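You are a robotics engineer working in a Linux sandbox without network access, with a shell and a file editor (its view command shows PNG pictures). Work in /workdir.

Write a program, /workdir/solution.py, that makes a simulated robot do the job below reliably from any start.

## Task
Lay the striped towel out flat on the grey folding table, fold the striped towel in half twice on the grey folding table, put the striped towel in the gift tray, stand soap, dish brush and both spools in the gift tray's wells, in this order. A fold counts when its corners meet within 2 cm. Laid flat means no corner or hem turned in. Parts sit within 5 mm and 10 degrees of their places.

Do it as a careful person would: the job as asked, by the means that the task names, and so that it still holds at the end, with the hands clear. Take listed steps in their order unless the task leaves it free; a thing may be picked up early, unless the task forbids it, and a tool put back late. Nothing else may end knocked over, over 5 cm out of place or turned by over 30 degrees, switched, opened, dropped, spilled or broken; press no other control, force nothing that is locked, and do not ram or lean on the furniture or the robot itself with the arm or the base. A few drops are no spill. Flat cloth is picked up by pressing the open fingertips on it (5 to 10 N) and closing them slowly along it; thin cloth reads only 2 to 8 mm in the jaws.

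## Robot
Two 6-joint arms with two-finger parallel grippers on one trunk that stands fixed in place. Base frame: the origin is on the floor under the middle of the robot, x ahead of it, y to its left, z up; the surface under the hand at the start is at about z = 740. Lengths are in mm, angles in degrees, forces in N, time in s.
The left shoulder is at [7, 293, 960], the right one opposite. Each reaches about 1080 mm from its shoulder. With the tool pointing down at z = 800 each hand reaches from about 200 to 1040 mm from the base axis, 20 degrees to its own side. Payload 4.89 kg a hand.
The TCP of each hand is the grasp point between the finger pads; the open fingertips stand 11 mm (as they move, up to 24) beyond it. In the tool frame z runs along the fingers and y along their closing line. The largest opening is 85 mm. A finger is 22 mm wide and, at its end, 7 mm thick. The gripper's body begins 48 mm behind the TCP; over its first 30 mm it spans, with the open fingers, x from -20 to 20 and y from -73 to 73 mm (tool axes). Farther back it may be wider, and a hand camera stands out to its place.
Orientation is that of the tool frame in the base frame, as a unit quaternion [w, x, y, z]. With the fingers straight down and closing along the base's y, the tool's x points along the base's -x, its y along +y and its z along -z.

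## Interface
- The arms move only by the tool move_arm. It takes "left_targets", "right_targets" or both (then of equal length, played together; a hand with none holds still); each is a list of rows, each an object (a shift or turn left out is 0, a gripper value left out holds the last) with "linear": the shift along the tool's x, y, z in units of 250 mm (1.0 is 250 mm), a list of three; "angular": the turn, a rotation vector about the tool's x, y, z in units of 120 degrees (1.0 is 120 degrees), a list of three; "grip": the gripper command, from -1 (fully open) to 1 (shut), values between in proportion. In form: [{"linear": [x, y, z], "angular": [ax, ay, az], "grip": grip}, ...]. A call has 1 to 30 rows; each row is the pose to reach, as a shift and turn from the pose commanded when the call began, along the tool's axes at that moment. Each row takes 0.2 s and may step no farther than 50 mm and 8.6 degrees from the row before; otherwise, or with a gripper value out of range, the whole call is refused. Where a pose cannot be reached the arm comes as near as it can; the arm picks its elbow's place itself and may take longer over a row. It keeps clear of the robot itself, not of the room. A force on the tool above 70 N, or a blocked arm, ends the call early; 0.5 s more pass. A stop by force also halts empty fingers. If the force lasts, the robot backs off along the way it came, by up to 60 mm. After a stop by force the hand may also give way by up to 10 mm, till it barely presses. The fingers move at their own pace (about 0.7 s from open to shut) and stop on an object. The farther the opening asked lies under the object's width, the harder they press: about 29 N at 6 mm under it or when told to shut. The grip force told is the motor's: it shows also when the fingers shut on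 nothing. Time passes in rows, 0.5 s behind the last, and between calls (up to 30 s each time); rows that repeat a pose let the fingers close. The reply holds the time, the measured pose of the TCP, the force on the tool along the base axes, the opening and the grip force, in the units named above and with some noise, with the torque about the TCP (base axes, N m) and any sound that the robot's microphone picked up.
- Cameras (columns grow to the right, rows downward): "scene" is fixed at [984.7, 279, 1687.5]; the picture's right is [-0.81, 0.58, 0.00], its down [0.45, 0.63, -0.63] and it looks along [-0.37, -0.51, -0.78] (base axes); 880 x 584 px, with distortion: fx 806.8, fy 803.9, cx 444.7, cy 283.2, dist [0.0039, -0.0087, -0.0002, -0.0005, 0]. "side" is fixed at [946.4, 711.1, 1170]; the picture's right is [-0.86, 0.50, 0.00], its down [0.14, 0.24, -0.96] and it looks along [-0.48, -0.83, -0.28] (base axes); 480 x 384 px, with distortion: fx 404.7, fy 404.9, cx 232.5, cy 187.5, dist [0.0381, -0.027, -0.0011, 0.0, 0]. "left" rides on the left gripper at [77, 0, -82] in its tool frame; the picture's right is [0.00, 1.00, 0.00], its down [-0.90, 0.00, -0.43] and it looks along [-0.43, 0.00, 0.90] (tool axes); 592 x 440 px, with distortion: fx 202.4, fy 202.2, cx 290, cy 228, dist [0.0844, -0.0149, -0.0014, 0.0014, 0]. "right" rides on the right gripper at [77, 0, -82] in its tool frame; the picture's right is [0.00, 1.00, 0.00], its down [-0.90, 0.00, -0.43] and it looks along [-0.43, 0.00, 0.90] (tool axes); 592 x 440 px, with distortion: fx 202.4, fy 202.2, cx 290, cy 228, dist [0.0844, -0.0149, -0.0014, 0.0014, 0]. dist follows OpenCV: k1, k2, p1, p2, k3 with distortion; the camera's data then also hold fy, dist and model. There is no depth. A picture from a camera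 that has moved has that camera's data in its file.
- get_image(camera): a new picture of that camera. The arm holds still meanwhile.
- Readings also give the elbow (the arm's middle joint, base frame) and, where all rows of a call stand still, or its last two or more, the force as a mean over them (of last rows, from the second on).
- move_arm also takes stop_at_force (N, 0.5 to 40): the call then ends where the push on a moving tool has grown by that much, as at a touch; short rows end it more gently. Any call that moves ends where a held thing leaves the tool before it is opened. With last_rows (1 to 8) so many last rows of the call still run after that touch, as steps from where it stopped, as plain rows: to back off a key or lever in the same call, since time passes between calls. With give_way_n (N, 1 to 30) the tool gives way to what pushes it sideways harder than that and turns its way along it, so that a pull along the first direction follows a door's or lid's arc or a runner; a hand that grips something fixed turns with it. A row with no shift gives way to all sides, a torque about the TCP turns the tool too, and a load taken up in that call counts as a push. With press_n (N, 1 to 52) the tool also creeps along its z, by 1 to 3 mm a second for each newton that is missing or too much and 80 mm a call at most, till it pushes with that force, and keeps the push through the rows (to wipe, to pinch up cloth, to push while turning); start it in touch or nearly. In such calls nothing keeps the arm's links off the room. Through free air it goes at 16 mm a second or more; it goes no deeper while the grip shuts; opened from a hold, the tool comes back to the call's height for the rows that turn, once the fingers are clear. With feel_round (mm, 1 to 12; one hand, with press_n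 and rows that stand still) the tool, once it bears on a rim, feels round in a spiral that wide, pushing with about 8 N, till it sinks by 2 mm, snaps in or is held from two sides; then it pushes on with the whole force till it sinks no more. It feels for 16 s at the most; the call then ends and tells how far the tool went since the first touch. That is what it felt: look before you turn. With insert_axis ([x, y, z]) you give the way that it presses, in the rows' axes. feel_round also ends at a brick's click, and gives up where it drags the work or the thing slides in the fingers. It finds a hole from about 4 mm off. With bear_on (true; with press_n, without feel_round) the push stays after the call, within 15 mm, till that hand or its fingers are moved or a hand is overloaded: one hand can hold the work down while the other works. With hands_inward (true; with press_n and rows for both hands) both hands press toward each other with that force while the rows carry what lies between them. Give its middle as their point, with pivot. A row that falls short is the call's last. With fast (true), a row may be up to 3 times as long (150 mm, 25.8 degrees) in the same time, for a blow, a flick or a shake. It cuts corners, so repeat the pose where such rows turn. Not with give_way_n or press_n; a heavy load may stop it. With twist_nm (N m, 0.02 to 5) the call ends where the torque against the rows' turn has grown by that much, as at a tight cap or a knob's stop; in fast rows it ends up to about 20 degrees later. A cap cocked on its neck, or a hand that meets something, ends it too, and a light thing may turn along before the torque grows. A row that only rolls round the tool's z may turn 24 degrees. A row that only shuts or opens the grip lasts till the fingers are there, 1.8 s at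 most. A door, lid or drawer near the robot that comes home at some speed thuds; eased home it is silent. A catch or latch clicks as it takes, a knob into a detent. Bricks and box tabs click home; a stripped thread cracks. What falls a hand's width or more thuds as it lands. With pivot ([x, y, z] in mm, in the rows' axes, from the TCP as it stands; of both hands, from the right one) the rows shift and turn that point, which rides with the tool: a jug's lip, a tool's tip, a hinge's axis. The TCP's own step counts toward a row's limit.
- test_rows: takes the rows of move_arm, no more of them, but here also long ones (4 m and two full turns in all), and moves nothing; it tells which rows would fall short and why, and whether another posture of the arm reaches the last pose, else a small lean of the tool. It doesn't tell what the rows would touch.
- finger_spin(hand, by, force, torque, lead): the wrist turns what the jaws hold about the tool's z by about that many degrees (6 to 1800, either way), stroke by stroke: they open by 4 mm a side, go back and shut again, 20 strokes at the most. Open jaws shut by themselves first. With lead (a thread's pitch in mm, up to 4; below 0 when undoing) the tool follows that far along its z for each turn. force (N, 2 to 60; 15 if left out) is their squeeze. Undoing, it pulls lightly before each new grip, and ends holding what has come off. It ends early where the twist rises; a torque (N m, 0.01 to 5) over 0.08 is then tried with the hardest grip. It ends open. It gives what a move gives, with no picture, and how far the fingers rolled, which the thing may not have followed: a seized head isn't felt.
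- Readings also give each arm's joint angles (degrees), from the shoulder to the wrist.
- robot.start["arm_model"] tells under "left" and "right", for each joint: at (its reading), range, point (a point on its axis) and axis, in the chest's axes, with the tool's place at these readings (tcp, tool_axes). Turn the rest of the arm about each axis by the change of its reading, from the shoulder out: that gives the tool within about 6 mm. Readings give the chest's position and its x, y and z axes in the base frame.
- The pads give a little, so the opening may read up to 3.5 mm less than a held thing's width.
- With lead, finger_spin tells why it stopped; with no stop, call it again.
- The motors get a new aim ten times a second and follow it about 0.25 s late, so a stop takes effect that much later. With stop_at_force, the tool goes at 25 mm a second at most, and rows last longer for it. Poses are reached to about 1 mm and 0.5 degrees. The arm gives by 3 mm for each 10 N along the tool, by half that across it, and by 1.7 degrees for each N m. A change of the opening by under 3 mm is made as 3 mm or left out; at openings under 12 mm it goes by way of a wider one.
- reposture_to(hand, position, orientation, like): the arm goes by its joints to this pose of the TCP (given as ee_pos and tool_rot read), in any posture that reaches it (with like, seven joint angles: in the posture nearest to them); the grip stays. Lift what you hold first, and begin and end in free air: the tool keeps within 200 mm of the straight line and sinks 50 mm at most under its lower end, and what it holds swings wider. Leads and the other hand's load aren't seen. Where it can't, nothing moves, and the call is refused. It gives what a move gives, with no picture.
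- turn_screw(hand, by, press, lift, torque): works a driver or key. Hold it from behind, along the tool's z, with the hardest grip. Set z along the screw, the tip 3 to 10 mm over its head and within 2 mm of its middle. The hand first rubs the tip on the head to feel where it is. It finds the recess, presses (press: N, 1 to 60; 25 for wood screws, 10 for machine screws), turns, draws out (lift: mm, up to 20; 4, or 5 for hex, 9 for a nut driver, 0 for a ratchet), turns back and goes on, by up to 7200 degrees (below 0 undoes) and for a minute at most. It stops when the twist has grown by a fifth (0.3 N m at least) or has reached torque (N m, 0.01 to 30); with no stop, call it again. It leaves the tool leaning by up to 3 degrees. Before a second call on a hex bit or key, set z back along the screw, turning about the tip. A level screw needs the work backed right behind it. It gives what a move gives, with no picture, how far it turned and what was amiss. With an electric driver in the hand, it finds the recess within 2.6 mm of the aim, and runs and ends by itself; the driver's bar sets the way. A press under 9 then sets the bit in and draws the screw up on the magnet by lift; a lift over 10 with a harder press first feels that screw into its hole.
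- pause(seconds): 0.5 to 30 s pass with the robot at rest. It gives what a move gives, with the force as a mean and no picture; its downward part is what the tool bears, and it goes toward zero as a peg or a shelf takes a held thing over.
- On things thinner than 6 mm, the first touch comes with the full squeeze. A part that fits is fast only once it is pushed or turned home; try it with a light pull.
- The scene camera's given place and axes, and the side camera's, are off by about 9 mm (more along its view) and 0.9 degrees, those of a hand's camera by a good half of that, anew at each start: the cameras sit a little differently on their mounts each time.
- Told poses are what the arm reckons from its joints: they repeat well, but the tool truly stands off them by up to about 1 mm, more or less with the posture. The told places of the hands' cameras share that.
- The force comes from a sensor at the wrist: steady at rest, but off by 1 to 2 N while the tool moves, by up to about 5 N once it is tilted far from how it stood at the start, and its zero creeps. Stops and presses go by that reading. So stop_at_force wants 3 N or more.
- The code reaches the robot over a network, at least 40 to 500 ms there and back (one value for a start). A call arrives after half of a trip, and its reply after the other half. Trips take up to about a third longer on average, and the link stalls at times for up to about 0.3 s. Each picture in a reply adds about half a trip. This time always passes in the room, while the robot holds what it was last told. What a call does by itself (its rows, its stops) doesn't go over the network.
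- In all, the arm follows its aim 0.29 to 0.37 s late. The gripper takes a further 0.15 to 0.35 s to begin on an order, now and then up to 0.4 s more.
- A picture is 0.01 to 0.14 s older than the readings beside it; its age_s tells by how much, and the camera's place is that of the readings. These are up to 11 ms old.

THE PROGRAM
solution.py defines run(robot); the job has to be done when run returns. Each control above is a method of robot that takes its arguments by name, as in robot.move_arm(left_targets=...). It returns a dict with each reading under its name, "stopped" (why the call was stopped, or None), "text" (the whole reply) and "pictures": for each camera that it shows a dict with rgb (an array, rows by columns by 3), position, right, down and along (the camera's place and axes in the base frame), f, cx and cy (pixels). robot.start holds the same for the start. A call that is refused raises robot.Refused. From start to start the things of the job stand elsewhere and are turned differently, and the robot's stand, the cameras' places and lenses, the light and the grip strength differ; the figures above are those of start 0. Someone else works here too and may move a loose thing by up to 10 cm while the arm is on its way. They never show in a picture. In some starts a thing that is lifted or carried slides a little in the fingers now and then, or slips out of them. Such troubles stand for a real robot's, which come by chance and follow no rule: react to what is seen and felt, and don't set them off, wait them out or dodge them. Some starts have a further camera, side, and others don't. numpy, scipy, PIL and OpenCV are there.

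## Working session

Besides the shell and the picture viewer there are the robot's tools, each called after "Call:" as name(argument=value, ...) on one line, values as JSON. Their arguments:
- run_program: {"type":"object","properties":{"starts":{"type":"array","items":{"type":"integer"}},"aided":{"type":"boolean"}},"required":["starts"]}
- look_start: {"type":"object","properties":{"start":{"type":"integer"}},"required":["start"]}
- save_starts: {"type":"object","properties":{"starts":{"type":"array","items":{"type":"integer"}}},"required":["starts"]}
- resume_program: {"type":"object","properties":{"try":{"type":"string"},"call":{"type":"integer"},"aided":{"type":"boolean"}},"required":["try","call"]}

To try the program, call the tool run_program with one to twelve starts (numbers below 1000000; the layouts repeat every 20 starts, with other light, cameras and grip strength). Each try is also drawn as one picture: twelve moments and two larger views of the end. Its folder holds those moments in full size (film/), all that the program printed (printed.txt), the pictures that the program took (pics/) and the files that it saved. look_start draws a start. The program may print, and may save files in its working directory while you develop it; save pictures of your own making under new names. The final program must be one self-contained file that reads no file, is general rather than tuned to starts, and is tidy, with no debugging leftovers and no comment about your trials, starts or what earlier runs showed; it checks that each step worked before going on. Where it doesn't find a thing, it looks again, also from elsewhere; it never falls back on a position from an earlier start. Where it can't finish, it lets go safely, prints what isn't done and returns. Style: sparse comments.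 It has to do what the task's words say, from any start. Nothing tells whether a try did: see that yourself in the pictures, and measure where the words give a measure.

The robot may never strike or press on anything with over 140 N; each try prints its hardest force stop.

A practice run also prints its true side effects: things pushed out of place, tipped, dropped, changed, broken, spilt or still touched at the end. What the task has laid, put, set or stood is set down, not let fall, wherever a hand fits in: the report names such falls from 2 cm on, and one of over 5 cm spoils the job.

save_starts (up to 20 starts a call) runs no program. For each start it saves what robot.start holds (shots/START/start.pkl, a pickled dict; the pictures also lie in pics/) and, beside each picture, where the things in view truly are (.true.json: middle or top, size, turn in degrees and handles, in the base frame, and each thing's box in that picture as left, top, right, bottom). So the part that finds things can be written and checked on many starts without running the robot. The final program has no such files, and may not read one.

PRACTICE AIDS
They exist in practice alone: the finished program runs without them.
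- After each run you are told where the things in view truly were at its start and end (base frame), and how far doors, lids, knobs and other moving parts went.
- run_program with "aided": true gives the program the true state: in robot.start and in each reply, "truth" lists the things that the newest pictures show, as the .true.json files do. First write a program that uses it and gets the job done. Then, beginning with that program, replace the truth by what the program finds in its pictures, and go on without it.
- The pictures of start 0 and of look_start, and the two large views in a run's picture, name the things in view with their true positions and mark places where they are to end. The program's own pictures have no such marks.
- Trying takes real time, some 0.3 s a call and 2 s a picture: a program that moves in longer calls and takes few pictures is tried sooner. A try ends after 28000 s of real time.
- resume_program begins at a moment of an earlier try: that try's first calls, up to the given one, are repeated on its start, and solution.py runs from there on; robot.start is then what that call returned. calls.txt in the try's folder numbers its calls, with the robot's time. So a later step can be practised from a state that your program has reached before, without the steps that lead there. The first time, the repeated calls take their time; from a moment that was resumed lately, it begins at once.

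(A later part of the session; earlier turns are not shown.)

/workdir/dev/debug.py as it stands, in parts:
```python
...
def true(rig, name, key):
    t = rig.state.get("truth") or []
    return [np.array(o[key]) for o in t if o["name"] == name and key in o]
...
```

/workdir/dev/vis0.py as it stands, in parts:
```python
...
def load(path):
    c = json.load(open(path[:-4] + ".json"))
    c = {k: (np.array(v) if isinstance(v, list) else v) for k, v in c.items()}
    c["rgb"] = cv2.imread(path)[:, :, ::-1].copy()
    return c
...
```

```bash
cd /workdir && cat src/50_towel.py; cat dev/debug.py dev/x2.py dev/e17.py dev/f4.py
```

```text
LONG, WIDE = 392.0, 263.0
BANDS = [(0, 9)] + [(a + 63.4 * k, b + 63.4 * k) for k in range(4) for a, b in ((23, 32), (40.5, 44.5))] + [(254.5, 263)]


def stripes(v):
    """How blue the towel is at v mm from the hem that has the wide stripe next to it."""
    return sum(np.clip(0.5 + np.minimum(v - a, b - v) / 3, 0, 1) for a, b in BANDS)


def disc(radius):
    return cv2.getStructuringElement(cv2.MORPH_ELLIPSE, (2 * int(radius) + 1,) * 2)


class Corner:
    """A corner of the towel: `along` runs down its hem, `inward` across the stripes; `hem` tells the two hems apart."""

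    def __init__(self, xy, along, inward, hem=None, score=0.0):
        self.xy, self.along, self.inward, self.hem, self.score = xy, along, inward, hem, score
        self.whole = False

    def at(self, u, v):
        return self.xy + np.multiply.outer(u, self.along) + np.multiply.outer(v, self.inward)


class Cloth:
    """The towel as the views show it from above."""

    def __init__(self, views, centre, half, keep_out=None, step=1.5, level=TABLE + 2):
        self.grid = grid = Grid(centre, half, step)
        points = grid.points(level)
        colour, detail, best = np.zeros((*grid.shape, 3), np.float32), np.zeros(grid.shape), np.zeros(grid.shape)
        for view in views:
            values, seen = view.sample(view.log, points)
            seen = cv2.erode(np.uint8(seen), disc(7 / step)) > 0
            if seen.any():
                cool = values[seen][:, 2] - values[seen][:, 0]
                values -= np.median(values[seen][cool > np.percentile(cool, 75) - 0.25], axis=0)
                grey = values[..., :2].mean(2)
                fine = cv2.GaussianBlur(np.abs(cv2.GaussianBlur(grey, (0, 0), 0.9 / step) - cv2.GaussianBlur(grey, (0, 0), 2.2 / step)), (0, 0), 2 / step)
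                nearness = seen / np.linalg.norm(points - view.pose()[0], axis=2)
                better = nearness > best
                colour[better], best[better] = values[better], nearness[better]
                detail[better] = fine[better] / (np.percentile(fine[seen], 25) + 1e-3)
        self.seen, self.colour = best > 0, colour
        usable = self.seen if keep_out is None else self.seen & ~keep_out(points)
        tint = cv2.GaussianBlur(colour[..., 2] - colour[..., 0], (0, 0), 0.8 / step)
        ground = cv2.blur(cv2.morphologyEx(np.maximum(tint, -0.1), cv2.MORPH_OPEN, disc(12 / step)), (9, 9))
        blue = (tint - np.minimum(ground, 0.2)) * (colour[..., 2] > -1.3)
        full = np.clip(0.8 * cv2.dilate(blue, disc(15 / step)), 0.3, 0.9)
        blue = np.clip((blue - 0.06) / (full - 0.06), 0, 1) * usable
        lines = cv2.morphologyEx(np.uint8(blue > 0.55), cv2.MORPH_OPEN, np.ones((2, 2)))
        lines &= np.uint8(ndimage.binary_dilation(cv2.erode(lines, disc(14 / step)), iterations=int(30 / step)) == 0)
        labels, count = ndimage.label(cv2.dilate(lines, disc(30 / step)))
        near = labels == 1 + np.argmax(ndimage.sum(lines, labels, range(1, count + 1))) if count else labels > 0
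        self.blue, self.lines = blue * near, lines * near
        wood = cv2.morphologyEx(np.uint8(tint < -0.4), cv2.MORPH_OPEN, disc(8 / step))
        outline = (detail > 3.5) & (cv2.dilate(np.uint8(near), disc(22 / step)) > cv2.dilate(wood, disc(12 / step))) & usable
        body = ndimage.binary_fill_holes(cv2.morphologyEx(np.uint8(outline), cv2.MORPH_CLOSE, disc(6 / step)))
        body = cv2.dilate(cv2.erode(np.uint8(body), disc(12 / step)), disc(6 / step))
        labels, _ = ndimage.label(body | cv2.morphologyEx(self.lines, cv2.MORPH_CLOSE, disc(9 / step)))
        self.mask = ndimage.binary_fill_holes(np.isin(labels, labels[self.lines > 0]))
        self.points = grid.xy(np.argwhere(self.mask))
        self.area = cv2.morphologyEx(np.uint8(self.mask), cv2.MORPH_CLOSE, disc(29 / step), borderValue=0).sum() * step ** 2
        rim = cv2.dilate(np.uint8(self.mask), disc(6 / step)) > 0
        self.whole = self.area > 4000 and self.seen[rim].all() and not (rim[[0, -1]].any() or rim[:, [0, -1]].any())

    def value(self, image, xy):
        return ndimage.map_coordinates(np.float32(image), np.moveaxis(self.grid.cell(xy), -1, 0), order=1)

    def corners(self):
        """Corners that lie open, best first, found by the pattern of stripe ends."""
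        def pattern(u, v, hem):
            return np.clip(0.5 + u / 3, 0, 1) * stripes(WIDE - v if hem else v)

        def likeness(x, hem, flip):
            corner = Corner(x[:2], x[4] * heading(x[2]), x[5] * flip * heading(x[2] + 90 + x[3]), hem)
            return corner, self.value(smooth, corner.at(u, v)).ravel()

        if not self.lines.any():
            return []
        rows, columns = (slice(max(i.min() - 12, 0), i.max() + 12, 2) for i in np.nonzero(self.lines))
        smooth = cv2.GaussianBlur(np.float32(self.blue), (0, 0), 1 / self.grid.step)
        coarse = cv2.GaussianBlur(smooth, (0, 0), 1.5 / self.grid.step)[rows, columns]
        cells = np.moveaxis(np.indices((49, 49)) - 24, 0, -1) * 2 * self.grid.step
        seeds = []
        for flip, angle in product((1, -1), range(0, 360, 10)):
            u, v = cells @ heading(angle), cells @ heading(angle + 90) * flip
            inside = np.float32((u > -14) & (u < 34) & (v > -14) & (v < 54))
            total, square = (cv2.filter2D(m, -1, inside, borderType=cv2.BORDER_CONSTANT) for m in (coarse, coarse ** 2))
            spread = np.sqrt(np.maximum(square - total ** 2 / inside.sum(), 0) + 3)
            for hem in (0, 1):
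                kernel = pattern(u, v, hem) * inside
                kernel = np.float32(unit(kernel - kernel.sum() / inside.sum() * inside))
                score = cv2.filter2D(coarse, -1, kernel, borderType=cv2.BORDER_CONSTANT) / spread
                for i, j in np.argwhere((score == cv2.dilate(score, np.ones((9, 9)))) & (score > 0.5)):
                    seeds.append((score[i, j], self.grid.xy((rows.start + 2 * i, columns.start + 2 * j)), angle, hem, flip))
        u, v = np.meshgrid(np.arange(-14, 34, 2.0), np.arange(-14, 54, 1.5))
        found, tried = [], []
        for _, xy, angle, hem, flip in sorted(seeds, key=lambda s: -s[0]):
            if len(tried) < 40 and not any(length(xy - t[0]) < 14 and abs(wrap(angle - t[1])) < 25 and t[2:] == (hem, flip) for t in tried):
                tried.append((xy, angle, hem, flip))
                wanted = pattern(u, v, hem).ravel()
                x = least_squares(lambda x: np.r_[likeness(np.r_[x[:4], 1, x[4]], hem, flip)[1] - wanted, x[3] / 15, (x[4] - 1) * 12],
                                  vec(*xy, angle, 0, 1), x_scale=(1, 1, 2, 2, 0.02), diff_step=None, max_nfev=12).x
                corner, seen = likeness(np.r_[x[:4], 1, x[4]], hem, flip)
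                beyond = self.value(self.mask, corner.at(u, v)[(u < -7) | (v < -7)]).mean()
                corner.score = unit(seen - seen.mean()) @ unit(wanted - wanted.mean()) - abs(x[3]) / 300 - 0.08 * beyond
                corner.whole = corner.score > 0.88 and self.value(self.blue, corner.at(*np.mgrid[2:9, 2:7])).mean() > 0.7
                corner.inward = unit(corner.inward)
                found.append(corner)
        found.sort(key=lambda c: -c.score)
        return [c for i, c in enumerate(found) if all(length(c.xy - d.xy) > 25 for d in found[:i])]

    def hem_end(self, corner):
        """Follows the hem from a corner; gives the place where it ends and how long it was."""
        p, angle, trail = corner.at(12, 4.5), bearing(corner.along), []
        side = np.sign(corner.along[0] * corner.inward[1] - corner.along[1] * corner.inward[0])
        ahead, turns = np.arange(4, 17, 3)[:, None], np.arange(-24, 25, 4)
        while len(trail) < (LONG - 12) / 6:
            fits = []
            for t in turns:
                line, across = p + ahead * heading(angle + t), heading(angle + t + 90)
                middle = np.mean([self.value(self.blue, line + k * across) for k in (-2, 0, 2)])
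                fits.append((middle - 0.25 * self.value(self.blue, line + 10 * side * across).mean() - abs(t) / 250, t, middle))
            _, t, middle = max(fits)
            if middle < 0.35:
                break
            p, angle = p + 6 * heading(angle + t), angle + 0.6 * t
            trail.append(p)
        if len(trail) < 10:
            return None, 0
        along = unit(trail[-10] - trail[-2])
        inward = side * vec(along[1], -along[0])
        return Corner(trail[-1] - 4.5 * inward - 6 * along, along, inward, corner.hem), 18 + 6 * len(trail)

    def tips(self):
        """The points of the outline that stick out, the sharpest first."""
        mask = np.float32(self.mask)
        around = disc(45 / self.grid.step).astype(np.float32)
        crowd = cv2.filter2D(mask, -1, around / around.sum(), borderType=cv2.BORDER_CONSTANT)
        edge = np.argwhere(self.mask & (cv2.erode(np.uint8(self.mask), disc(1)) == 0))
        xy, blue = self.grid.xy(edge), cv2.dilate(self.lines, disc(5 / self.grid.step))
        far = np.linalg.norm(xy - self.points.mean(0), axis=1)
        tips = []
        for i in np.argsort(crowd[tuple(edge.T)] - 0.25 * far / far.max() - 0.05 * blue[tuple(edge.T)]):
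            if len(tips) < 6 and all(length(xy[i] - t) > 70 for t in tips):
                tips.append(xy[i])
        return tips

    def spot(self, tip, opening, way=None):
        """The place and closing line nearest the tip at which both fingertips come down on cloth."""
        near = self.points[np.linalg.norm(self.points - tip, axis=1) < 75][::3]
        best = (np.inf, None, None)
        for angle in range(0, 180, 15) if len(near) else ():
            d, across = heading(angle), heading(angle + 90)
            pads = [np.mean([self.value(self.mask, near + s * (opening / 2 + 8) * d + k * across) for k in (-9, -4, 0, 4, 9)], axis=0) for s in (-1, 1)]
            cost = np.linalg.norm(near - tip, axis=1) + 60 * (1 - np.minimum(*pads)) + 1000 * (np.minimum(*pads) < 0.55)
            cost += 0 if way is None else 30 * (1 - abs(d @ way))
            if cost.min() < min(best[0], 1000):
                best = cost.min(), near[cost.argmin()], d if way is None or d @ way > 0 else -d
        return best[1:]

    def sheet(self):
        """Where the four corners belong, a hem's pair first, if the towel lies nearly open with its stripes along y."""
        if self.area < 0.86 * LONG * WIDE:
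            return None
        pack = Pack(self)
        u = (pack.low[0] + pack.high[0]) / 2
        near, far = np.median([pack.extent(1, u + k) for k in (-120, -60, 0, 60, 120)], axis=0)
        if abs(pack.high[0] - pack.low[0] - LONG) < 40 and abs(far - near - WIDE) < 25 and abs(pack.along[0]) < 0.35:
            return pack.at(u + LONG / 2 * vec(-1, 1, 1, -1), (near + far) / 2 + WIDE / 2 * vec(1, 1, -1, -1))


class Pack:
    """The folded towel, measured along its stripes (u, which grows with y) and across them (v, which grows with x)."""

    def __init__(self, cloth):
        def sharpness(angle):
            counts = np.bincount(np.int32(xy @ heading(angle - 90) + 2000))
            return (ndimage.gaussian_filter1d(np.float32(counts), 1.5) ** 2).sum()

        self.cloth, xy = cloth, cloth.grid.xy(np.argwhere(cloth.lines))
        angle = max(range(0, 180, 2), key=sharpness)
        angle = max(angle + np.arange(-2, 2, 0.25), key=sharpness)
        self.along, self.across = heading(angle), heading(angle - 90)
        self.uv = np.c_[xy @ self.along, xy @ self.across]
        self.low, self.high = np.percentile(self.uv, (0.3, 99.7), axis=0)
        self.size, self.middle = self.high - self.low, self.at(*(self.low + self.high) / 2)

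    def at(self, u, v):
        return np.multiply.outer(u, self.along) + np.multiply.outer(v, self.across)

    def extent(self, axis, at, half=12):
        """The outermost blue along an axis, in the strip at a place on the other axis."""
        strip = self.uv[np.abs(self.uv[:, 1 - axis] - at) < half, axis]
        return np.percentile(strip, (0.5, 99.5)) if len(strip) else vec(0, 0)

    def hem(self, u, reach, beyond=5):
        """Where the top layer's far hem lies in the strip at u, told by its stripes up to `reach` from it, and how well they fit."""
        v = np.arange(self.high[1] - reach - 40, self.high[1] + beyond, 0.5)
        profile = self.cloth.value(self.cloth.blue, self.at(u + np.arange(-12, 13, 2.0)[:, None] + 0 * v, v)).mean(0)
        fits = []
        for hem, flip in product(self.high[1] + np.arange(-40, beyond, 0.5), (0, 1)):
            inside = (hem - v > 2) & (hem - v < reach)
            wanted, seen = stripes(np.abs(flip * WIDE - (hem - v[inside]))), profile[inside]
            fits.append((unit(seen - seen.mean()) @ unit(wanted - wanted.mean()), hem))
        return max(fits)[::-1]



# ---- dev only
import time, os, pickle, json
np.set_printoptions(suppress=True, precision=1, linewidth=200)
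_logf = open("log.txt", "a", buffering=1)
def log(*a): print(*a, file=_logf)
def say(*a): print(*a); log(*a)
_move = Rig.move
def _logged(s, *legs, **kw):
    t = time.time(); r = _move(s, *legs, **kw)
    hs = [h for h in HANDS if any(h in l for l in legs)]
    log("  [%.1f|%.1fs]" % (s.state["clock"], time.time() - t), kw, r, *["%s p%s y%.0f l%s f%s w%.1f" % (h[0], s.at(h), s.aim[h][3], s.aim[h][4:6].round(), s.force(h), s.width(h)) for h in hs])
    if r == "fell short": log("SHORT", s.state["text"][:100], s.state["text"].split("chest axes")[1][60:500])
    return r
Rig.move = _logged
_look = Rig.look
VIEWS = []
def _looked(s, hand):
    v = _look(s, hand); VIEWS.append(v)
    v.index = len(VIEWS) - 1
    log("  look", hand, v.index, "w%.0f" % s.width(hand))
    with open("view%03d.pkl" % v.index, "wb") as f:
        p = dict(v.picture); p["rgb"] = cv2.imencode(".png", np.ascontiguousarray(p["rgb"]), [cv2.IMWRITE_PNG_COMPRESSION, 1])[1]
        pickle.dump((p, hand, {h: m.copy() for h, m in s.mounts.items()}, s.width(hand), s.state.get("truth"), s.state["clock"]), f)
    return v
Rig.look = _looked
def true(rig, name, key):
    t = rig.state.get("truth") or []
    return [np.array(o[key]) for o in t if o["name"] == name and key in o]
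def tw(rig, tag="", loud=False):
    if not true(rig, "striped towel", "own_corners"): return None
    C = true(rig, "striped towel", "own_corners")[0]
    d = np.linalg.norm(C[:, None] - C, axis=2)
    (say if loud else log)("TOWEL", tag, C.astype(int).tolist(), "open", true(rig, "striped towel", "lies_open")[0].item(), "top", true(rig, "striped towel", "top_z")[0], "sides", d[[0, 1, 2, 3], [1, 2, 3, 0]].round(), "diag", d[[0, 1], [2, 3]].round())
    return C
def layout():
    return int(os.getcwd().split("start")[-1]) % 20
def known(name, key):
    return [np.array(t[key]) for t in json.load(open(f"/workdir/shots/{layout()}/pics/000_scene.true.json"))["things"] if t["name"] == name and key in t]
def variant(n):
    k = 0
    while True:
        try:
            os.close(os.open("/workdir/dev/var/%d" % k, os.O_CREAT | os.O_EXCL)); say("VARIANT", k % n); return k % n
        except FileExistsError: k += 1
def bgr(im): return np.ascontiguousarray(im[:, :, ::-1])
def px(g, xy): return tuple(np.round(g.cell(xy))[::-1].astype(int).tolist())
NOTES = [0]
NAMES = {'soap': 'round soap', 'dish brush': 'dish brush', 'spool': 'yarn spool'}
def round_(x): return round(float(x), 2)
def _note(s, tag, cloth=None, corners=None, part=None, kind=None, foot=None):
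    if getattr(s, "parts_mode", False):
        if foot is not None: part = Part(kind, foot + kind.height / 2 * Z)
        extra = ""
        if part is not None:
            T = [o for o in s.rig.state.get("truth") or [] if o["name"] == NAMES[part.kind.name]]
            if T: o = min(T, key=lambda o: length(o["centre"] - part.middle)); extra = "true-est %s tilt %s" % (o["centre"] - part.middle, o.get("tilt"))
        return log("NOTE %.0f" % s.rig.state["clock"], tag, extra)
    C = tw(s.rig, "%.0fs " % s.rig.state["clock"] + tag)
    if C is None: log("NOTE", s.rig.state["clock"], tag)
    if cloth is not None:
        log("   corners", [(c.xy.round().tolist(), c.hem, round(c.score, 2)) for c in (corners or [])[:6]])
        im = drawcloth(cloth.views, cloth, C, corners, 0.8)
        g = cloth.grid; m = (cloth.points.min(0) + cloth.points.max(0)) / 2
        i, j = np.clip(g.cell(m).astype(int) - (130, 180), 0, np.maximum(np.array(g.shape) - (260, 360), 0))
        im = im[i:i + 260, j:j + 360].copy(); cv2.putText(im, tag, (4, 250), 0, 0.5, (0, 0, 0), 1, cv2.LINE_AA)
        cv2.imwrite("note%03d.png" % NOTES[0], im); NOTES[0] += 1
Job.note = _note
def drawcloth(v,c,C=None,corners=None,minscore=0.6):
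    g=c.grid; vs=v if isinstance(v,list) else [v]
    im=np.zeros((*g.shape,3),np.uint8); best=np.zeros(g.shape); P=g.points(742)
    for v in vs:
        t,s=v.sample(v.rgb,P); near=s/np.linalg.norm(P-v.pose()[0],axis=2); im[near>best]=t[near>best]; best=np.maximum(best,near)
    im=bgr(im)
    cs,_=cv2.findContours(np.uint8(c.mask),cv2.RETR_LIST,cv2.CHAIN_APPROX_NONE); cv2.drawContours(im,cs,-1,(0,255,0),1)
    if C is not None:
        for k,p in enumerate(C): cv2.circle(im,px(g,p),4,(0,0,255),1); cv2.putText(im,str(k),tuple(np.add(px(g,p),(5,-3)).tolist()),0,0.35,(0,0,255))
    for k in corners or []:
        if k.score>minscore:
            col=(255,0,255) if k.hem else (0,140,255)
            cv2.line(im,px(g,k.xy),px(g,k.at(34,0)),col,2); cv2.line(im,px(g,k.xy),px(g,k.at(0,54)),col,1)
            cv2.putText(im,'%.0f'%(k.score*100),px(g,k.at(-22,-22)),0,0.45,(0,0,0),1,cv2.LINE_AA)
    return im
def mism(rig, tag):
    C = tw(rig, tag)
    if C is not None: say("%.0f" % rig.state["clock"], tag, "01", (C[0] - C[1])[:2], "32", (C[3] - C[2])[:2], "03", (C[0] - C[3])[:2], "12", (C[1] - C[2])[:2], "top", true(rig, "striped towel", "top_z")[0])
    return C
def resumed(robot, run):
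    job = Job(robot); rig = job.rig
    place, mounts, rig.wall, job.edge, job.middle, _ = pickle.load(open(f"/workdir/runs/{run}_start{os.getcwd().split('start')[-1]}/job.pkl", "rb"))
    job.tray = Tray(*place); rig.back = job.edge + 690; rig.mounts.update(mounts)
    return job, rig
def quad(rig, tag):
    C = tw(rig, tag); say(tag, (C - np.r_[C[:, :2].mean(0), C[:, 2].min()]).round().astype(int).tolist().__repr__().replace(" ", ""), "max %.0f" % np.linalg.norm(C[:, None] - C, axis=2).max(), "top %.0f" % true(rig, "striped towel", "top_z")[0], "w", *[round(rig.width(h), 1) for h in HANDS])
    return C
def moved_all(leg, by): return {h: moved(p, by) for h, p in leg.items()}
Job.test_error = lambda s: 0
def packlog(job, pack, tag, reach):
    C = tw(job.rig, tag); U = np.c_[C[:, :2] @ pack.along - pack.high[0], C[:, :2] @ pack.across - pack.high[1], C[:, 2] - 740]
    say(tag, "size", pack.high - pack.low, "ang %.0f" % bearing(pack.along), "true", U.round().astype(int).tolist().__repr__().replace(" ", ""),
        "hem", *["%.1f/%.2f" % (pack.hem(u, reach)[0] - pack.high[1], pack.hem(u, reach)[1]) for u in (pack.high[0] - 22, pack.low[0] + 25)], "max %.0f" % np.linalg.norm(C[:, None] - C, axis=2).max())
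class Lab:
    """fold-2 experiments from a resumed state"""
    pics = False
    def __init__(s, robot, run="044"):
        s.job, s.rig = resumed(robot, run); s.t0 = time.time()
        s.rig.move({"left": moved(s.rig.aim["left"])})
        C = tw(s.rig); c = true(s.rig, "striped towel", "corners")[0][:, :2].mean(0)
        s.pack = s.job.see_pack(c, TABLE + 5); s.label()
    def label(s):
        C = tw(s.rig, "F1"); top = (0, 3) if C[[0, 3], 2].sum() > C[[1, 2], 2].sum() else (1, 2); low = (1, 2) if top == (0, 3) else (0, 3)
        near = lambda p: sorted(p, key=lambda i: C[i, 0])
        s.order = [near(top)[0], near(low)[0], near(low)[1], near(top)[1]]  # OB IB IT OT
        s.last = C[s.order]
    def show(s, tag, delta=False):
        C = tw(s.rig, tag)[s.order]
        D = C - s.last if delta else C - np.r_[C[:, :2].mean(0), C[:, 2].min()]
        d = C[:, None] - C
        say("%-9s" % tag, D.round().astype(int).tolist().__repr__().replace(" ", ""), "" if delta else "xy %.0f 3d %.0f" % (np.linalg.norm(d[..., :2], axis=2).max(), np.linalg.norm(d, axis=2).max()),
            "top %.0f" % (true(s.rig, "striped towel", "top_z")[0] - 740), "w", *[round(s.rig.width(h), 1) for h in HANDS])
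        s.last = C
        if s.pics and not delta or tag == "pinched" and s.pics: cv2.imwrite("x_%s.png" % tag, bgr(s.rig.look("left").rgb))
        return C
    def fold2(s, opening=66, force=12, to=0, stages=1, inset=22, far=170, bias=3, slant=0, lean=40, drag=55, splay=0):
        job, rig, pack = s.job, s.rig, s.pack
        places = [pack.at(u, pack.extent(1, u).mean() + bias + k * slant / 2) for u, k in ((pack.high[0] - inset, 1), (pack.high[0] - far, -1))]
        half, toward, centre = WIDE / 2 + 7, -X[:2], vec(max(job.middle[0], 600), job.middle[1])
        hold = {h: pose(at_height(p, TABLE + 40), wrap(2 * bearing(pack.along)) / 2, opening=opening) for h, p in zip(HANDS, places)}
        best = None
        for turns in product((0, -180, 180), repeat=2):
            H = {h: p + pose(0 * Z, t, (0, 0), 0) for (h, p), t in zip(hold.items(), turns)}
            path = job.lay_path(H, centre + (half / 2 - 7) * toward, toward, half - opening / 2 + 5, drag, lean)
            H, *path = [{h: p + pose(0 * Z, 0, (0, SIDE[h] * splay), 0) for h, p in leg.items()} for leg in (H, *path)]
            path.append({h: moved(p, -45 * axes_of(p)[:, 2]) for h, p in path[-1].items()})
            room = rig.clearance(H, *path, skip=1, enough=3)
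            room = min(room, 12) + 5 * (abs(wrap(H['left'][3] + 90)) < 20)
            if best is None or room > best[0] + 3: best = room, H, path
        room, hold, path = best
        log("room", room, hold)
        rig.travel(**{h: moved(p, 50 * Z, opening) for h, p in hold.items()})
        if stages > 1:
            job.pinch({h: (p, (0, 0)) for h, p in hold.items()}, force, True, 14)
            rig.move({h: moved(rig.aim[h], 3 * Z, 80) for h in HANDS})
        job.pinch({h: (p, (0, 0)) for h, p in hold.items()}, force, True, to); s.show("pinched", True)
        rig.move(*path[:2], pace=25, hold=6); s.show("hanging")
        rig.move(*path[2:-1], pace=22); s.show("laid")
        rig.grip(left=24, right=24); rig.move(path[-1], pace=15); job.put_down(); s.show("F2")
    def rub(s, hand, xy, shift, force, opening=0, yaw=0, tag=""):
        rig = s.rig
        p = pose(at_height(xy, TABLE + tip_reach(opening) + 12), yaw, opening=opening)
        rig.must({hand: moved(p, 40 * Z, opening)}, {hand: p}, pace=30)
        rig.move({hand: p}, hold=int(6 + 22 / force), press_n=force)
        z = rig.at(hand)[2] - tip_reach(opening) - TABLE
        rig.move({hand: moved(rig.aim[hand], at_height(shift, 0))}, pace=4, hold=2, press_n=force)
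        f = rig.force(hand)
        rig.move({hand: moved(rig.aim[hand], 40 * Z)})
        s.show("rub %s %s %.1fN z%.1f f%s" % (tag, shift, force, z, f), True)
def dart(job, ring, opening, inset=12, force=8):
    rig = job.rig
    a, b = sorted(ring, key=lambda p: p[1])[:2]; d = unit(b - a); inward = unit(ring.mean(0) - (a + b) / 2)
    p = pose(at_height((a + b) / 2 + inset * inward, TABLE + 40), wrap(2 * (bearing(d) - 90 - 90)) / 2 + 90, opening=opening)
    C = tw(rig); rig.travel(right=moved(p, 40 * Z, opening))
    job.pinch({"right": (p, (0, 0))}, force); D = tw(rig); w = rig.width("right")
    rig.move({"right": moved(rig.aim["right"], 3 * Z)}); rig.grip(right=24); rig.move({"right": moved(rig.aim["right"], 70 * Z)}); E = tw(rig)
    i = np.argsort(C[:, 1])[:2]; i = i[np.argsort(C[i, 0])]
    say("dart w%.1f" % w, (D - C)[i].round().tolist(), "after", (E - C)[i].round().tolist(), "top", true(rig, "striped towel", "top_z")[0] - 740)
def f1show(rig, flat):
    C = tw(rig, "F1"); top = (0, 3) if flat[0, 1] > flat[1, 1] else (1, 2); low = (1, 2) if top == (0, 3) else (0, 3)
    t, l = (sorted(p, key=lambda i: flat[i, 0]) for p in (top, low))
    say("F1 du", (C[t, 1] - C[l, 1]).round(), "top longer", ((C[t, 0] - C[l, 0]) * (-1, 1)).round(), "z", (C[t, 2] - 741).round(), (C[l, 2] - 741).round(), "top", true(rig, "striped towel", "top_z")[0] - 740)
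    return [t[0], l[0], l[1], t[1]]
def run(robot):
    job = Job(robot); rig = job.rig
    k = variant(12)
    job.survey_room()
    with open("job.pkl", "wb") as f: pickle.dump((job.tray.place, rig.mounts, rig.wall, job.edge, job.middle, rig.aim), f)
    fl = job.note
    def note(tag, *a, **kw):
        if rig.state["clock"] > 900 and tag.startswith("flatten"): raise StopIteration
        fl(tag, *a, **kw)
    job.note = note
    for cycle in range(3):
        j = k + cycle
        job.shift = (4, 2.5)[j % 2]; job.bias = [(3.5, 3.5), (4.5, 1.5), (4.5, 1.5)][j % 3]; job.second = [(66, 10), (78, 10)][(j // 2) % 2]
        try:
            ring = job.flatten(); flat = tw(rig, "FLAT"); say("FLAT %.0f" % rig.state["clock"], job.shift, job.bias, job.second)
            pack = job.see_pack(job.fold_long(ring), TABLE + 5); log("PARAM", job.shift, *job.bias, *job.second); f1show(rig, flat)
            if abs(pack.size[0] - 195) < 25:
                log("F1VIEWS", len(VIEWS) - 1); job.close_ups([pack.at(pack.high[0], v) for v in (pack.low[1], pack.high[1])], TABLE + 4)
                pack = job.see_pack(job.fold_across(pack), TABLE + 10); log("F2VIEWS", len(VIEWS) - 1); quad(rig, "F2")
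                job.close_ups([pack.at(u, pack.high[1]) for u in (pack.low[0], pack.high[0])], TABLE + 7)
                corner = at_height(pack.at(*pack.high), TABLE + 5)
                rig.look_at(corner, [("left", d, -90, (0, a)) for d in (125, 145) for a in (30, 15)])
                rig.look_at(corner, [(h, d, y, (a, 0)) for d in (125, 145) for a in (35, 20) for h, y in (("left", 0), ("left", -90))])
            if rig.state["clock"] > 620: break
            job.unfold(pack)
        except Trouble as e:
            say(e); job.put_down(); rig.retreat()
        except StopIteration: return say("time cap")
import sys,re,glob,numpy as np
np.set_printoptions(suppress=True,precision=0,linewidth=200)
rows=[]
print("%-14s F1 du n/f, dv n/f | nest B T | ev eu | du B T | z OB IB IT OT | xy 3d"%"")
for run in sys.argv[1:]:
  for d in sorted(glob.glob('/workdir/runs/%s*'%run)):
    T=open(d+'/log.txt').read()
    ev=[(m.group(1),np.array(eval(m.group(2)),float)) for m in re.finditer(r'TOWEL (FLAT|F1|F2) (\[\[.*?\]\])',T)]
    flat=F=None
    for tag,C in ev:
        if tag=='FLAT': flat=C
        elif tag=='F1': F=C
        elif F is not None:
            if flat is not None: top=(0,3) if flat[0,1]>flat[1,1] else (1,2)
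            else: top=(0,3) if F[[0,3],2].sum()>F[[1,2],2].sum() else (1,2)
            low=(1,2) if top==(0,3) else (0,3)
            t=sorted(top,key=lambda i:F[i,0]); l=sorted(low,key=lambda i:F[i,0])
            o=[t[0],l[0],l[1],t[1]]; A,B=F[o],C[o]
            dd=B[:,None]-B; xy=np.linalg.norm(dd[...,:2],axis=2).max(); d3=np.linalg.norm(dd,axis=2).max()
            r=[A[0,1]-A[1,1],A[3,1]-A[2,1],A[1,0]-A[0,0],A[3,0]-A[2,0], B[1,0]-B[0,0],B[2,0]-B[3,0], (B[2,0]+B[3,0]-B[0,0]-B[1,0])/2,(B[2,1]+B[3,1]-B[0,1]-B[1,1])/2, B[0,1]-B[1,1],B[3,1]-B[2,1],*(B[:,2]-741),xy,d3]
            var=re.findall(r'VARIANT (\d+)',open(d+'/printed.txt').read())
            print("%-14s"%(d.split('/')[-1].replace('start','')+' '+''.join(var)),"%4.0f%4.0f %4.0f%4.0f | %3.0f %3.0f | %3.0f %3.0f | %3.0f %3.0f | %3.0f%3.0f%3.0f%3.0f | %3.0f %3.0f"%tuple(r))
            if xy<45: rows.append(r)
rows=np.array(rows); print("%-14s"%"mean","%4.0f%4.0f %4.0f%4.0f | %3.0f %3.0f | %3.0f %3.0f | %3.0f %3.0f | %3.0f%3.0f%3.0f%3.0f | %3.0f %3.0f"%tuple(rows.mean(0))); print("%-14s"%"sd","%4.0f%4.0f %4.0f%4.0f | %3.0f %3.0f | %3.0f %3.0f | %3.0f %3.0f | %3.0f%3.0f%3.0f%3.0f | %3.0f %3.0f"%tuple(rows.std(0)))
```

```bash
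cd /workdir && for s in 60 66 74; do echo == $s; ls runs/051_start$s | head -5; tail -5 runs/051_start$s/printed.txt | cut -c1-200; tail -3 runs/051_start$s/calls.txt| cut -c1-200; done; python3 dev/f4.py 051
```

```text
== 60
calls.txt
film
film.png
job.pkl
log.txt
VARIANT 4
a move ended early (fell short)
FLAT 558 2.5 (4.5, 1.5) (66, 10)
F1 du [1. 4.] top longer [-1. -7.] z [11.  1.] [0. 0.] top 12.0
286 597.2 s get_image
287 602.2 s move_arm
288 602.5 s get_image
== 66
calls.txt
film
film.png
job.pkl
log.txt
VARIANT 9
FLAT 187 2.5 (3.5, 3.5) (66, 10)
F1 du [ 1. -1.] top longer [ 3. -5.] z [1. 4.] [0. 0.] top 10.0
F2 [[-14,4,0],[0,0,0],[14,-4,0],[2,-2,7]] max 29 top 759 w 50.4 85.2
FLAT 417 4 (4.5, 1.5) (78, 10)
223 423.8 s move_arm
224 425.4 s move_arm
225 433.3 s move_arm
== 74
calls.txt
film
film.png
job.pkl
log.txt
VARIANT 0
FLAT 201 4 (3.5, 3.5) (66, 10)
F1 du [ 5. -1.] top longer [-9.  6.] z [7. 2.] [2. 0.] top 12.0
F2 [[-18,-2,0],[-12,-9,1],[8,13,6],[22,-1,0]] max 41 top 779 w 50.0 85.3
241 476.0 s get_image
242 488.3 s move_arm
243 518.4 s get_image
               F1 du n/f, dv n/f | nest B T | ev eu | du B T | z OB IB IT OT | xy 3d
051_61 7          0   4    3   0 |  35  32 |   2  -6 |  23  10 |   0  0  6  9 |  42  42
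051_61 7          6   2    3   0 |  13  10 | -14   9 |   9  -1 |   0  0  5 11 |  28  30
051_62 3          5   4   -6   4 | -37  23 |  17  14 | 125 109 |   0  0  0  6 | 133 133
051_64 6          5   1   -7   2 |  21   5 | -13   2 |   6   4 |   0  0  5 14 |  27  30
051_65 10         2  -2   -6   5 |  36  11 | -10  11 |  19   9 |   0  0  2  6 |  42  43
051_65 10         4   3   -7   5 |  16  66 |  21  -4 |  88 100 |  15  0  2 13 | 120 120
051_66 9          1  -1    3  -5 |  14  12 |  15  -5 |   4   2 |   0  0  0  7 |  29  29
051_67 2          6   2    9  -8 |   6  18 |  -4   0 |  12   6 |   1  0  0 18 |  19  26
051_68 5          3   0    3  -3 |  16  10 |  -4   4 |  12   1 |   0  0  3  8 |  20  21
051_68 5         -3   7  -10   3 |  10  52 |  17 -12 |  52  81 |   0  1  0  7 |  96  97
051_69 11         2   6    3  -5 |  12  16 |   3 -12 |   6   8 |   0  0  1  6 |  25  26
051_69 11        -1   1    0   1 |  28   0 |  -8   4 |  11   1 |   0  3  6 10 |  30  30
051_71 1          6   0   -7   7 |  20  -2 |  -1   7 |   7   1 |   0  0  5  9 |  21  21
051_71 1         15   1   -3   5 |  12  61 |  26 -10 |  63  74 |   3  0  0  4 | 100 100
051_74 0          5  -1   -9   6 |  -6  14 |  31  12 |  -7  14 |   1  0  0  6 |  41  41
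051_75 8         12   6    7  -5 |   1  13 |  13  -2 |  12   8 |   0  1  0 15 |  23  23
mean              4   2    0  -0 |  16  12 |   1   2 |  10   5 |   0  0  3 10 |  29  30
sd                3   3    6   5 |  12   8 |  13   7 |   7   4 |   0  1  2  4 |   8   7
```

```bash
cd /workdir && ls runs | tail -30 | tr '\n' ' '; for d in runs/04[5-9]* runs/050*; do echo == $d; cat $d/printed.txt | cut -c1-150 | head -12; done; python3 - <<'E'
import json
t=json.load(open('/workdir/shots/0/pics/000_scene.true.json'))
for o in t['things']:
    if 'towel' in o['name']: print(o)
E
```

```text
044_start40 044_start41 044_start46 044_start48 044_start51 044_start55 044_start57 044_start59 044_start63 044_start70 044_start72 044_start73 045_start51 046_start51 047_start51 048_start51 049_start51 050_start51 051_start60 051_start61 051_start62 051_start64 051_start65 051_start66 051_start67 051_start68 051_start69 051_start71 051_start74 051_start75 == runs/045_start51
pinched   [[57,2,0],[57,2,0],[-50,1,0],[-57,-1,-1]]  top 42 w 8.7 7.1
hanging   [[-19,4,1],[-14,0,0],[16,-2,3],[16,-2,18]] xy 36 3d 39 top 171 w 8.7 6.8
laid      [[-2,4,0],[4,2,0],[6,-2,4],[-8,-4,9]] xy 14 3d 16 top 51 w 8.1 6.5
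F2        [[-2,4,0],[4,1,0],[6,-3,3],[-8,-3,12]] xy 15 3d 17 top 16 w 49.9 50.8
rub  (10, 0) 1.0N z3.9 f[-0.9  0.1  1.5] [[10,-1,0],[11,-2,0],[10,-2,1],[10,-1,0]]  top 16 w 0.0 50.8
rub  (0, 10) 1.5N z3.0 f[ 0.1 -0.8  1. ] [[-1,9,0],[-2,10,0],[-1,10,0],[-1,10,0]]  top 16 w 0.0 50.8
rub  (10, 0) 3.0N z2.7 f[-1.3 -0.2  2.9] [[10,-1,0],[10,-2,0],[9,-2,0],[9,-2,0]]  top 16 w 0.0 50.8
rub  (0, -10) 3.0N z2.7 f[-0.9  1.6  3.6] [[1,-9,0],[1,-9,0],[1,-9,-1],[1,-9,0]]  top 16 w 0.0 50.8
rub  (-10, 0) 8.0N z2.2 f[ 2.4 -0.2  8.1] [[-9,0,0],[-9,1,0],[-9,1,0],[-9,0,0]]  top 16 w 0.0 50.8
end       [[-1,4,0],[4,1,0],[6,-3,3],[-9,-3,12]] xy 15 3d 18 top 16 w 0.0 50.8
real 168
== runs/046_start51
pinched   [[30,0,-1],[30,0,0],[-28,2,0],[-32,1,0]]  top 30 w 5.9 3.7
hanging   [[-16,1,6],[-10,-2,5],[10,0,0],[16,2,16]] xy 32 3d 34 top 167 w 4.0 3.7
laid      [[-6,2,0],[1,0,0],[8,-2,2],[-4,0,11]] xy 14 3d 15 top 37 w 4.0 3.7
F2        [[-6,2,0],[1,0,0],[9,-2,1],[-4,0,11]] xy 15 3d 17 top 17 w 49.9 50.5
real 114
== runs/047_start51
Traceback (most recent call last):
  File "solution.py", line 1523, in run
    lab.fold2(66, 10, 0, 1, inset=70, far=185)
    ~~~~~~~~~^^^^^^^^^^^^^^^^^^^^^^^^^^^^^^^^^
  File "solution.py", line 1503, in fold2
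    rig.travel(**{h: moved(p, 50 * Z, opening) for h, p in hold.items()})
    ~~~~~~~~~~^^^^^^^^^^^^^^^^^^^^^^^^^^^^^^^^^^^^^^^^^^^^^^^^^^^^^^^^^^^
  File "solution.py", line 256, in travel
== runs/048_start51
Traceback (most recent call last):
  File "solution.py", line 1524, in run
    lab.fold2(66, 10, 0, 1, inset=75, far=182, splay=7)
    ~~~~~~~~~^^^^^^^^^^^^^^^^^^^^^^^^^^^^^^^^^^^^^^^^^^
  File "solution.py", line 1504, in fold2
    rig.travel(**{h: moved(p, 50 * Z, opening) for h, p in hold.items()})
    ~~~~~~~~~~^^^^^^^^^^^^^^^^^^^^^^^^^^^^^^^^^^^^^^^^^^^^^^^^^^^^^^^^^^^
  File "solution.py", line 256, in travel
== runs/049_start51
pinched   [[27,-7,0],[27,-6,0],[-32,-5,0],[-35,-5,1]]  top 35 w 8.4 8.1
hanging   [[-10,18,26],[-33,-27,0],[-5,-19,0],[47,28,41]] xy 97 3d 105 top 170 w 7.8 3.7
laid      [[-28,35,0],[4,-44,2],[50,-29,7],[-24,38,1]] xy 101 3d 101 top 41 w 2.5 3.7
F2        [[-28,35,0],[3,-44,2],[49,-29,7],[-25,39,1]] xy 100 3d 101 top 33 w 50.5 50.5
real 100
== runs/050_start51
dart w2.5 [[19.0, -6.0, 0.0], [-14.0, -7.0, 0.0]] after [[7.0, -1.0, 0.0], [-5.0, -2.0, 1.0]] top 12.0
F1 du [-1.  0.] top longer [ 7. -8.] z [6. 8.] [2. 0.] top 11.0
pinched   [[30,1,0],[31,1,0],[-28,-1,0],[-30,0,-1]]  top 29 w 6.5 4.7
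hanging   [[-16,3,4],[-12,-1,3],[12,-1,0],[15,-1,16]] xy 31 3d 33 top 165 w 5.9 4.3
laid      [[-5,4,0],[4,0,0],[9,-2,1],[-7,-2,12]] xy 16 3d 19 top 40 w 5.6 3.7
F2        [[-5,4,0],[4,0,0],[9,-2,1],[-7,-2,12]] xy 16 3d 19 top 23 w 49.6 49.6
real 184
{'name': 'striped towel', 'centre': [558.0, -14.0, 760.0], 'corners': [[452.0, -63.0, 741.0], [518.0, -115.0, 761.0], [636.0, 9.0, 778.0], [548.0, 107.0, 753.0]], 'top_z': 803.0, 'own_corners': [[542.0, 93.0, 741.0], [626.0, -5.0, 741.0], [462.0, -39.0, 741.0], [627.0, 32.0, 744.0]], 'lies_open': 0.19, 'box': [545, 368, 662, 516]}
```

```bash
cd /workdir && for d in runs/051_start*; do echo $d $(stat -c %y $d/job.pkl | cut -c12-19) $(stat -c %y $d/log.txt | cut -c12-19) $(tail -1 $d/calls.txt); done; grep -h -B1 -A3 "pinched" runs/051_start6[1258]/log.txt | grep -v TOWEL | cut -c1-220 | head -50
```

```text
runs/051_start60 22:14:16 22:40:00 288 602.5 s get_image
runs/051_start61 22:14:46 22:57:27 522 1007.5 s get_image
runs/051_start62 22:14:15 22:46:38 311 653.7 s get_image
runs/051_start64 22:14:48 22:56:45 362 994.3 s get_image
runs/051_start65 22:14:50 22:51:38 392 869.1 s get_image
runs/051_start66 22:14:51 22:27:09 225 433.3 s move_arm
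runs/051_start67 22:14:16 23:04:14 445 1122.0 s get_image
runs/051_start68 22:14:15 22:50:25 393 936.7 s get_image
runs/051_start69 22:14:56 22:47:09 261 683.4 s get_image
runs/051_start71 22:14:12 22:46:13 272 636.4 s get_image
runs/051_start74 22:14:09 22:32:57 243 518.4 s get_image
runs/051_start75 22:14:51 22:48:37 277 738.3 s get_image
  [265.2|24.2s] {'press_n': 8} None l p[705.1 129.4 765.6] y1 l[-0.  0.] f[ 0.  -0.6  7.7] w3.0 r p[470.7 128.4 765.5] y1 l[-0.  0.] f[ 1.6 -1.9  7.9] w2.2
  [269.9|12.1s] {'pace': 25, 'hold': 3} None l p[704.6 306.2 975.9] y0 l[0. 0.] f[-0.3 -0.9  0. ] w3.0 r p[469.9 305.1 976.5] y0 l[0. 0.] f[ 0.8 -0.2  0.1] w2.2
  [274.9|13.8s] {'pace': 22} None l p[703.8  33.4 776. ] y0 l[  0. -40.] f[-1.1 -0.9 -1.8] w3.0 r p[470.7  34.6 775.1] y0 l[  0. -40.] f[ 2.6  2.9 -0.7] w2.2
--
  [307.7|21.3s] {'press_n': 10} None l p[595.4 211.1 766.7] y-90 l[-0. -0.] f[-1.9 -0.6  9.1] w8.9 r p[592.   63.8 765.7] y90 l[-0. -0.] f[-0.9  0.3  9.6] w5.9
  [311.4|17.1s] {'pace': 25, 'hold': 3} None l p[732.  199.3 897.4] y-90 l[0. 0.] f[-0.8 -2.3  0. ] w6.7 r p[732.6  51.7 897. ] y90 l[0. 0.] f[1.3 1.4 0.4] w3.3
  [314.5|17.9s] {'pace': 22} None l p[538.1 199.3 776. ] y-90 l[-40.   0.] f[-0.6 -2.2  1. ] w6.7 r p[538.1  51.2 775. ] y90 l[-40.   0.] f[-3.   2.1 -1.2] w3.3
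--
  [929.0|8.1s] {'press_n': 8} None l p[676.8 123.7 765.6] y-4 l[-0.  0.] f[-1.4 -0.5  7.8] w2.2 r p[442.6 141.5 765.3] y-5 l[-0. -0.] f[ 0.8 -1.9  7.7] w2.2
  [934.0|10.4s] {'pace': 25, 'hold': 3} None l p[703.4 306.4 975.8] y0 l[0. 0.] f[-1.2 -0.7 -0.2] w2.2 r p[470.  305.9 975.9] y0 l[0. 0.] f[ 0.9 -0.5  1. ] w2.2
  [939.1|15.4s] {'pace': 22} None l p[704.3  33.3 775.8] y0 l[  0. -40.] f[-2.1 -1.3 -1.2] w2.2 r p[467.8  36.  773.6] y0 l[  0. -40.] f[ 2.5  1.9 -0.1] w2.2
--
  [975.1|16.1s] {'press_n': 10} None l p[597.1 211.5 767.3] y-90 l[-1.  0.] f[-1.3 -1.7  9.2] w4.4 r p[592.   65.4 765.6] y90 l[-0. -0.] f[-1.1  1.6 11.1] w3.7
  [979.0|12.8s] {'pace': 25, 'hold': 3} None l p[738.7 200.2 903.7] y-90 l[0. 0.] f[-1.3 -4.2 -0.5] w4.4 r p[737.9  51.8 904.3] y90 l[0. 0.] f[0.9 2.5 0.6] w3.7
  [982.3|13.4s] {'pace': 22} None l p[538.  198.4 774.4] y-90 l[-40.   0.] f[-0.2 -1.3  1.4] w4.1 r p[537.7  50.8 774.9] y90 l[-40.   0.] f[-2.5  1.8 -0.7] w3.3
--
  [577.5|21.9s] {'press_n': 8} None l p[674.1  71.9 765.1] y-1 l[-0.  0.] f[ 0.4 -0.5  9. ] w2.4 r p[439.2  77.1 766.8] y-1 l[-0. -0.] f[-1.  -1.1  7. ] w2.4
  [582.4|13.9s] {'pace': 25, 'hold': 3} None l p[677.3 256.9 974.9] y0 l[0. 0.] f[ 0.  -0.2 -0.5] w2.4 r p[442.  256.  975.6] y0 l[0. 0.] f[-0.3  0.  -0.1] w2.4
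  [587.2|17.6s] {'pace': 22} None l p[677.9 -16.2 776.3] y0 l[  0. -40.] f[-0.2 -0.5 -1.5] w2.4 r p[443.9 -14.8 774.2] y0 l[  0. -40.] f[ 1.5 -0.4 -0.5] w2.4
--
  [621.1|14.4s] {'press_n': 10} None l p[568.8 161.7 766.3] y-91 l[-0. -0.] f[ 3.1 -0.2 10.4] w9.9 r p[567.4  14.6 767.6] y89 l[-0.  0.] f[-1.6  0.4 10. ] w9.7
  [625.3|14.8s] {'pace': 25, 'hold': 3} None l p[731.7 149.4 896.8] y-90 l[0. 0.] f[-0.6 -1.8 -0.7] w9.2 r p[731.6   1.3 896.3] y90 l[0. 0.] f[-0.4  1.5  0. ] w9.2
  [628.6|10.2s] {'pace': 22} None l p[539.2 149.1 774.4] y-90 l[-40.   0.] f[-0.5 -3.1  0.5] w3.3 r p[537.6   0.3 774.7] y90 l[-40.   0.] f[-0.7 -0.8  1. ] w9.2
--
  [210.4|16.4s] {'press_n': 8} None l p[699.4 125.4 765.5] y1 l[-0. -0.] f[ 0.9 -1.4  8.1] w2.3 r p[466.3 123.1 765.3] y1 l[-0. -0.] f[-0.7  0.2  9.4] w2.7
  [215.1|11.7s] {'pace': 25, 'hold': 3} None l p[700.  307.8 975. ] y0 l[0. 0.] f[-0.1 -0.3  0.3] w2.3 r p[465.9 306.1 974.5] y0 l[0. 0.] f[-0.1  0.1  0. ] w2.7
  [219.2|16.2s] {'pace': 22} None l p[700.3  34.1 775.6] y0 l[  0. -40.] f[0.1 2.  2.8] w2.3 r p[466.6  34.7 774.9] y0 l[  0. -40.] f[ 1.6  0.9 -2.8] w2.7
--
  [249.6|18.2s] {'press_n': 10} None l p[590.2 209.4 766.4] y-90 l[-0. -0.] f[1.6 0.3 9.3] w9.8 r p[587.1  62.6 765.8] y89 l[-0.  0.] f[0.8 3.1 9.2] w3.9
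  [253.2|14.3s] {'pace': 25, 'hold': 3} None l p[731.4 199.9 897.3] y-90 l[0. 0.] f[-0.4 -1.   0. ] w7.4 r p[731.5  51.  896.4] y90 l[0. 0.] f[ 0.4  1.5 -1. ] w3.9
  [257.1|16.1s] {'pace': 22} None l p[538.4 198.8 773.8] y-90 l[-40.   0.] f[ 1.9 -3.   2.3] w4.3 r p[538.7  50.6 775. ] y90 l[-40.   0.] f[0.4 2.6 0.6] w3.9
--
  [794.0|15.8s] {'press_n': 8} None l p[706.4 121.4 765.4] y0 l[-1. -0.] f[ 0.8 -1.2  9.1] w2.3 r p[472.6 119.3 765.4] y1 l[-0. -0.] f[-0.8 -1.6  7.8] w2.7
  [798.9|9.5s] {'pace': 25, 'hold': 3} None l p[698.3 305.7 976.4] y0 l[0. 0.] f[0.3 0.1 1. ] w2.3 r p[464.8 306.8 974.4] y0 l[0. 0.] f[-0.5  0.6 -0.6] w2.7
  [803.3|11.1s] {'pace': 22} None l p[699.2  34.8 774.3] y0 l[  0. -40.] f[0.2 2.3 2.8] w2.3 r p[466.1  35.  774.4] y0 l[  0. -40.] f[ 0.5  0.7 -2.9] w2.3
--
  [835.7|11.6s] {'press_n': 10} None l p[588.5 209.8 766.4] y-91 l[-0. -0.] f[1.7 0.2 9.9] w9.8 r p[585.8  63.2 765.9] y89 l[-0. -0.] f[-1.7  0.3  9.9] w10.9
  [839.6|11.1s] {'pace': 25, 'hold': 3} None l p[731.4 200.2 897.6] y-90 l[0. 0.] f[-0.2 -0.8  0.6] w9.4 r p[731.8  51.  896.8] y90 l[0. 0.] f[-1.1  1.9 -1.3] w10.9
  [843.7|11.3s] {'pace': 22} None l p[538.  199.7 774.4] y-90 l[-40.   0.] f[ 1.7 -2.1  2.7] w9.4 r p[537.5  51.9 775.4] y90 l[-40.   0.] f[-1.   1.6  0.1] w10.5
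--
  [180.6|17.1s] {'press_n': 8} None l p[707.3 131.9 765.9] y-2 l[-0.  0.] f[-0.6 -0.5  7.8] w2.8 r p[470.4 137.8 765.6] y-2 l[-0. -0.] f[-1.8 -1.9  8.8] w2.4
  [185.2|11.5s] {'pace': 25, 'hold': 3} None l p[702.9 305.  974.7] y0 l[0. 0.] f[ 0.3 -0.3  0. ] w2.8 r p[465.9 304.9 976. ] y0 l[0. 0.] f[-0.3  0.1 -0.3] w2.4
  [189.6|13.9s] {'pace': 22} None l p[703.3  33.5 776.1] y0 l[  0. -40.] f[ 0.4  0.1 -0.1] w2.8 r p[466.   34.7 773.8] y0 l[  0. -40.] f[ 0.2 -0.1  0.3] w2.4
--
  [225.8|35.0s] {'press_n': 10} None l p[591.4 209.8 767. ] y-90 l[-0. -0.] f[ 0.5 -1.6  9.2] w8.4 r p[586.8  62.7 765.9] y90 l[-0. -0.] f[-1.7  0.6 10. ] w6.0
  [229.8|19.4s] {'pace': 25, 'hold': 3} None l p[738.2 198.4 903.1] y-90 l[0. 0.] f[-0.2 -0.5 -0.7] w7.6 r p[738.4  50.  903.2] y90 l[0. 0.] f[-0.2  1.  -0.1] w3.6
  [234.0|20.1s] {'pace': 22} None l p[538.  197.7 774.9] y-90 l[-40.   0.] f[0.9 0.1 0.6] w4.0 r p[537.9  50.7 775.2] y90 l[-40.   0.] f[-1.2  0.4 -1. ] w3.6
--
  [857.5|16.0s] {'press_n': 8} None l p[701.3 126.9 765.9] y-0 l[-0.  0.] f[ 0.  -1.3  9.3] w6.0 r p[466.2 127.7 765.4] y-0 l[-0.  0.] f[ 0.7 -1.4  7.6] w2.4
  [862.6|11.7s] {'pace': 25, 'hold': 3} None l p[702.9 306.4 974.8] y0 l[0. 0.] f[ 0.4 -0.4 -0.4] w2.4 r p[468.5 305.8 975. ] y0 l[0. 0.] f[ 0.  -0.5 -0.5] w2.4
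```

```bash
cd /workdir && free -m; cat /sys/fs/cgroup/memory.max /sys/fs/cgroup/memory.events /sys/fs/cgroup/memory.peak 2>/dev/null; df -h /workdir /tmp | cat; du -sh runs; for s in 60 66 74; do tail -3 runs/051_start$s/log.txt | cut -c1-200; ls runs/051_start$s/view* | wc -l; done
```

```text
               total        used        free      shared  buff/cache   available
Mem:            3984         367        3567          13         284        3616
Swap:              0           0           0
Filesystem      Size  Used Avail Use% Mounted on
/dev/vda        252G  6.3G   75G   8% /
/dev/vda        252G  6.3G   75G   8% /
4.8G	runs
  look left 83 w85
  [602.2|3.8s] {} None l p[744.7 184.5 825.8] y0 l[0. 0.] f[ 0.4  0.3 -0.3] w85.2 r p[ 399.1 -329.8 1020.4] y0 l[0. 0.] f[-0.3  0.1 -0.4] w85.2
  look left 84 w85
85
  [425.4|2.9s] {'hold': 3, 'press_n': 8} None l p[679.7 127.6 764.2] y1 l[-0. -0.] f[-1.1  0.7  8.9] w38.8 r p[445.3 126.  764. ] y1 l[-0. -0.] f[-0.4  0.1 10.9] w38.4
  [433.3|21.7s] {'press_n': 8} None l p[680.  126.8 765.5] y1 l[-0.  0.] f[ 1.  -1.   8.2] w2.8 r p[445.7 125.8 765.4] y1 l[0. 0.] f[-0.1  0.3  8.4] w2.8
TOWEL 433s pinched [[426, 305, 741], [435, -59, 741], [698, -58, 746], [693, 306, 744]] open 0.92 top 761.0 sides [364. 263. 364. 267.] diag [454. 447.]
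73
  look left 69 w85
  look right 70 w85
  [488.3|75.7s] {} None l p[746.4 307.5 823.9] y0 l[0. 0.] f[-0.2 -0.3  0.4] w85.3 r p[746.5 -89.3 822.4] y0 l[0. 0.] f[-0.5 -0.4 -0.8] w85.3
71
```

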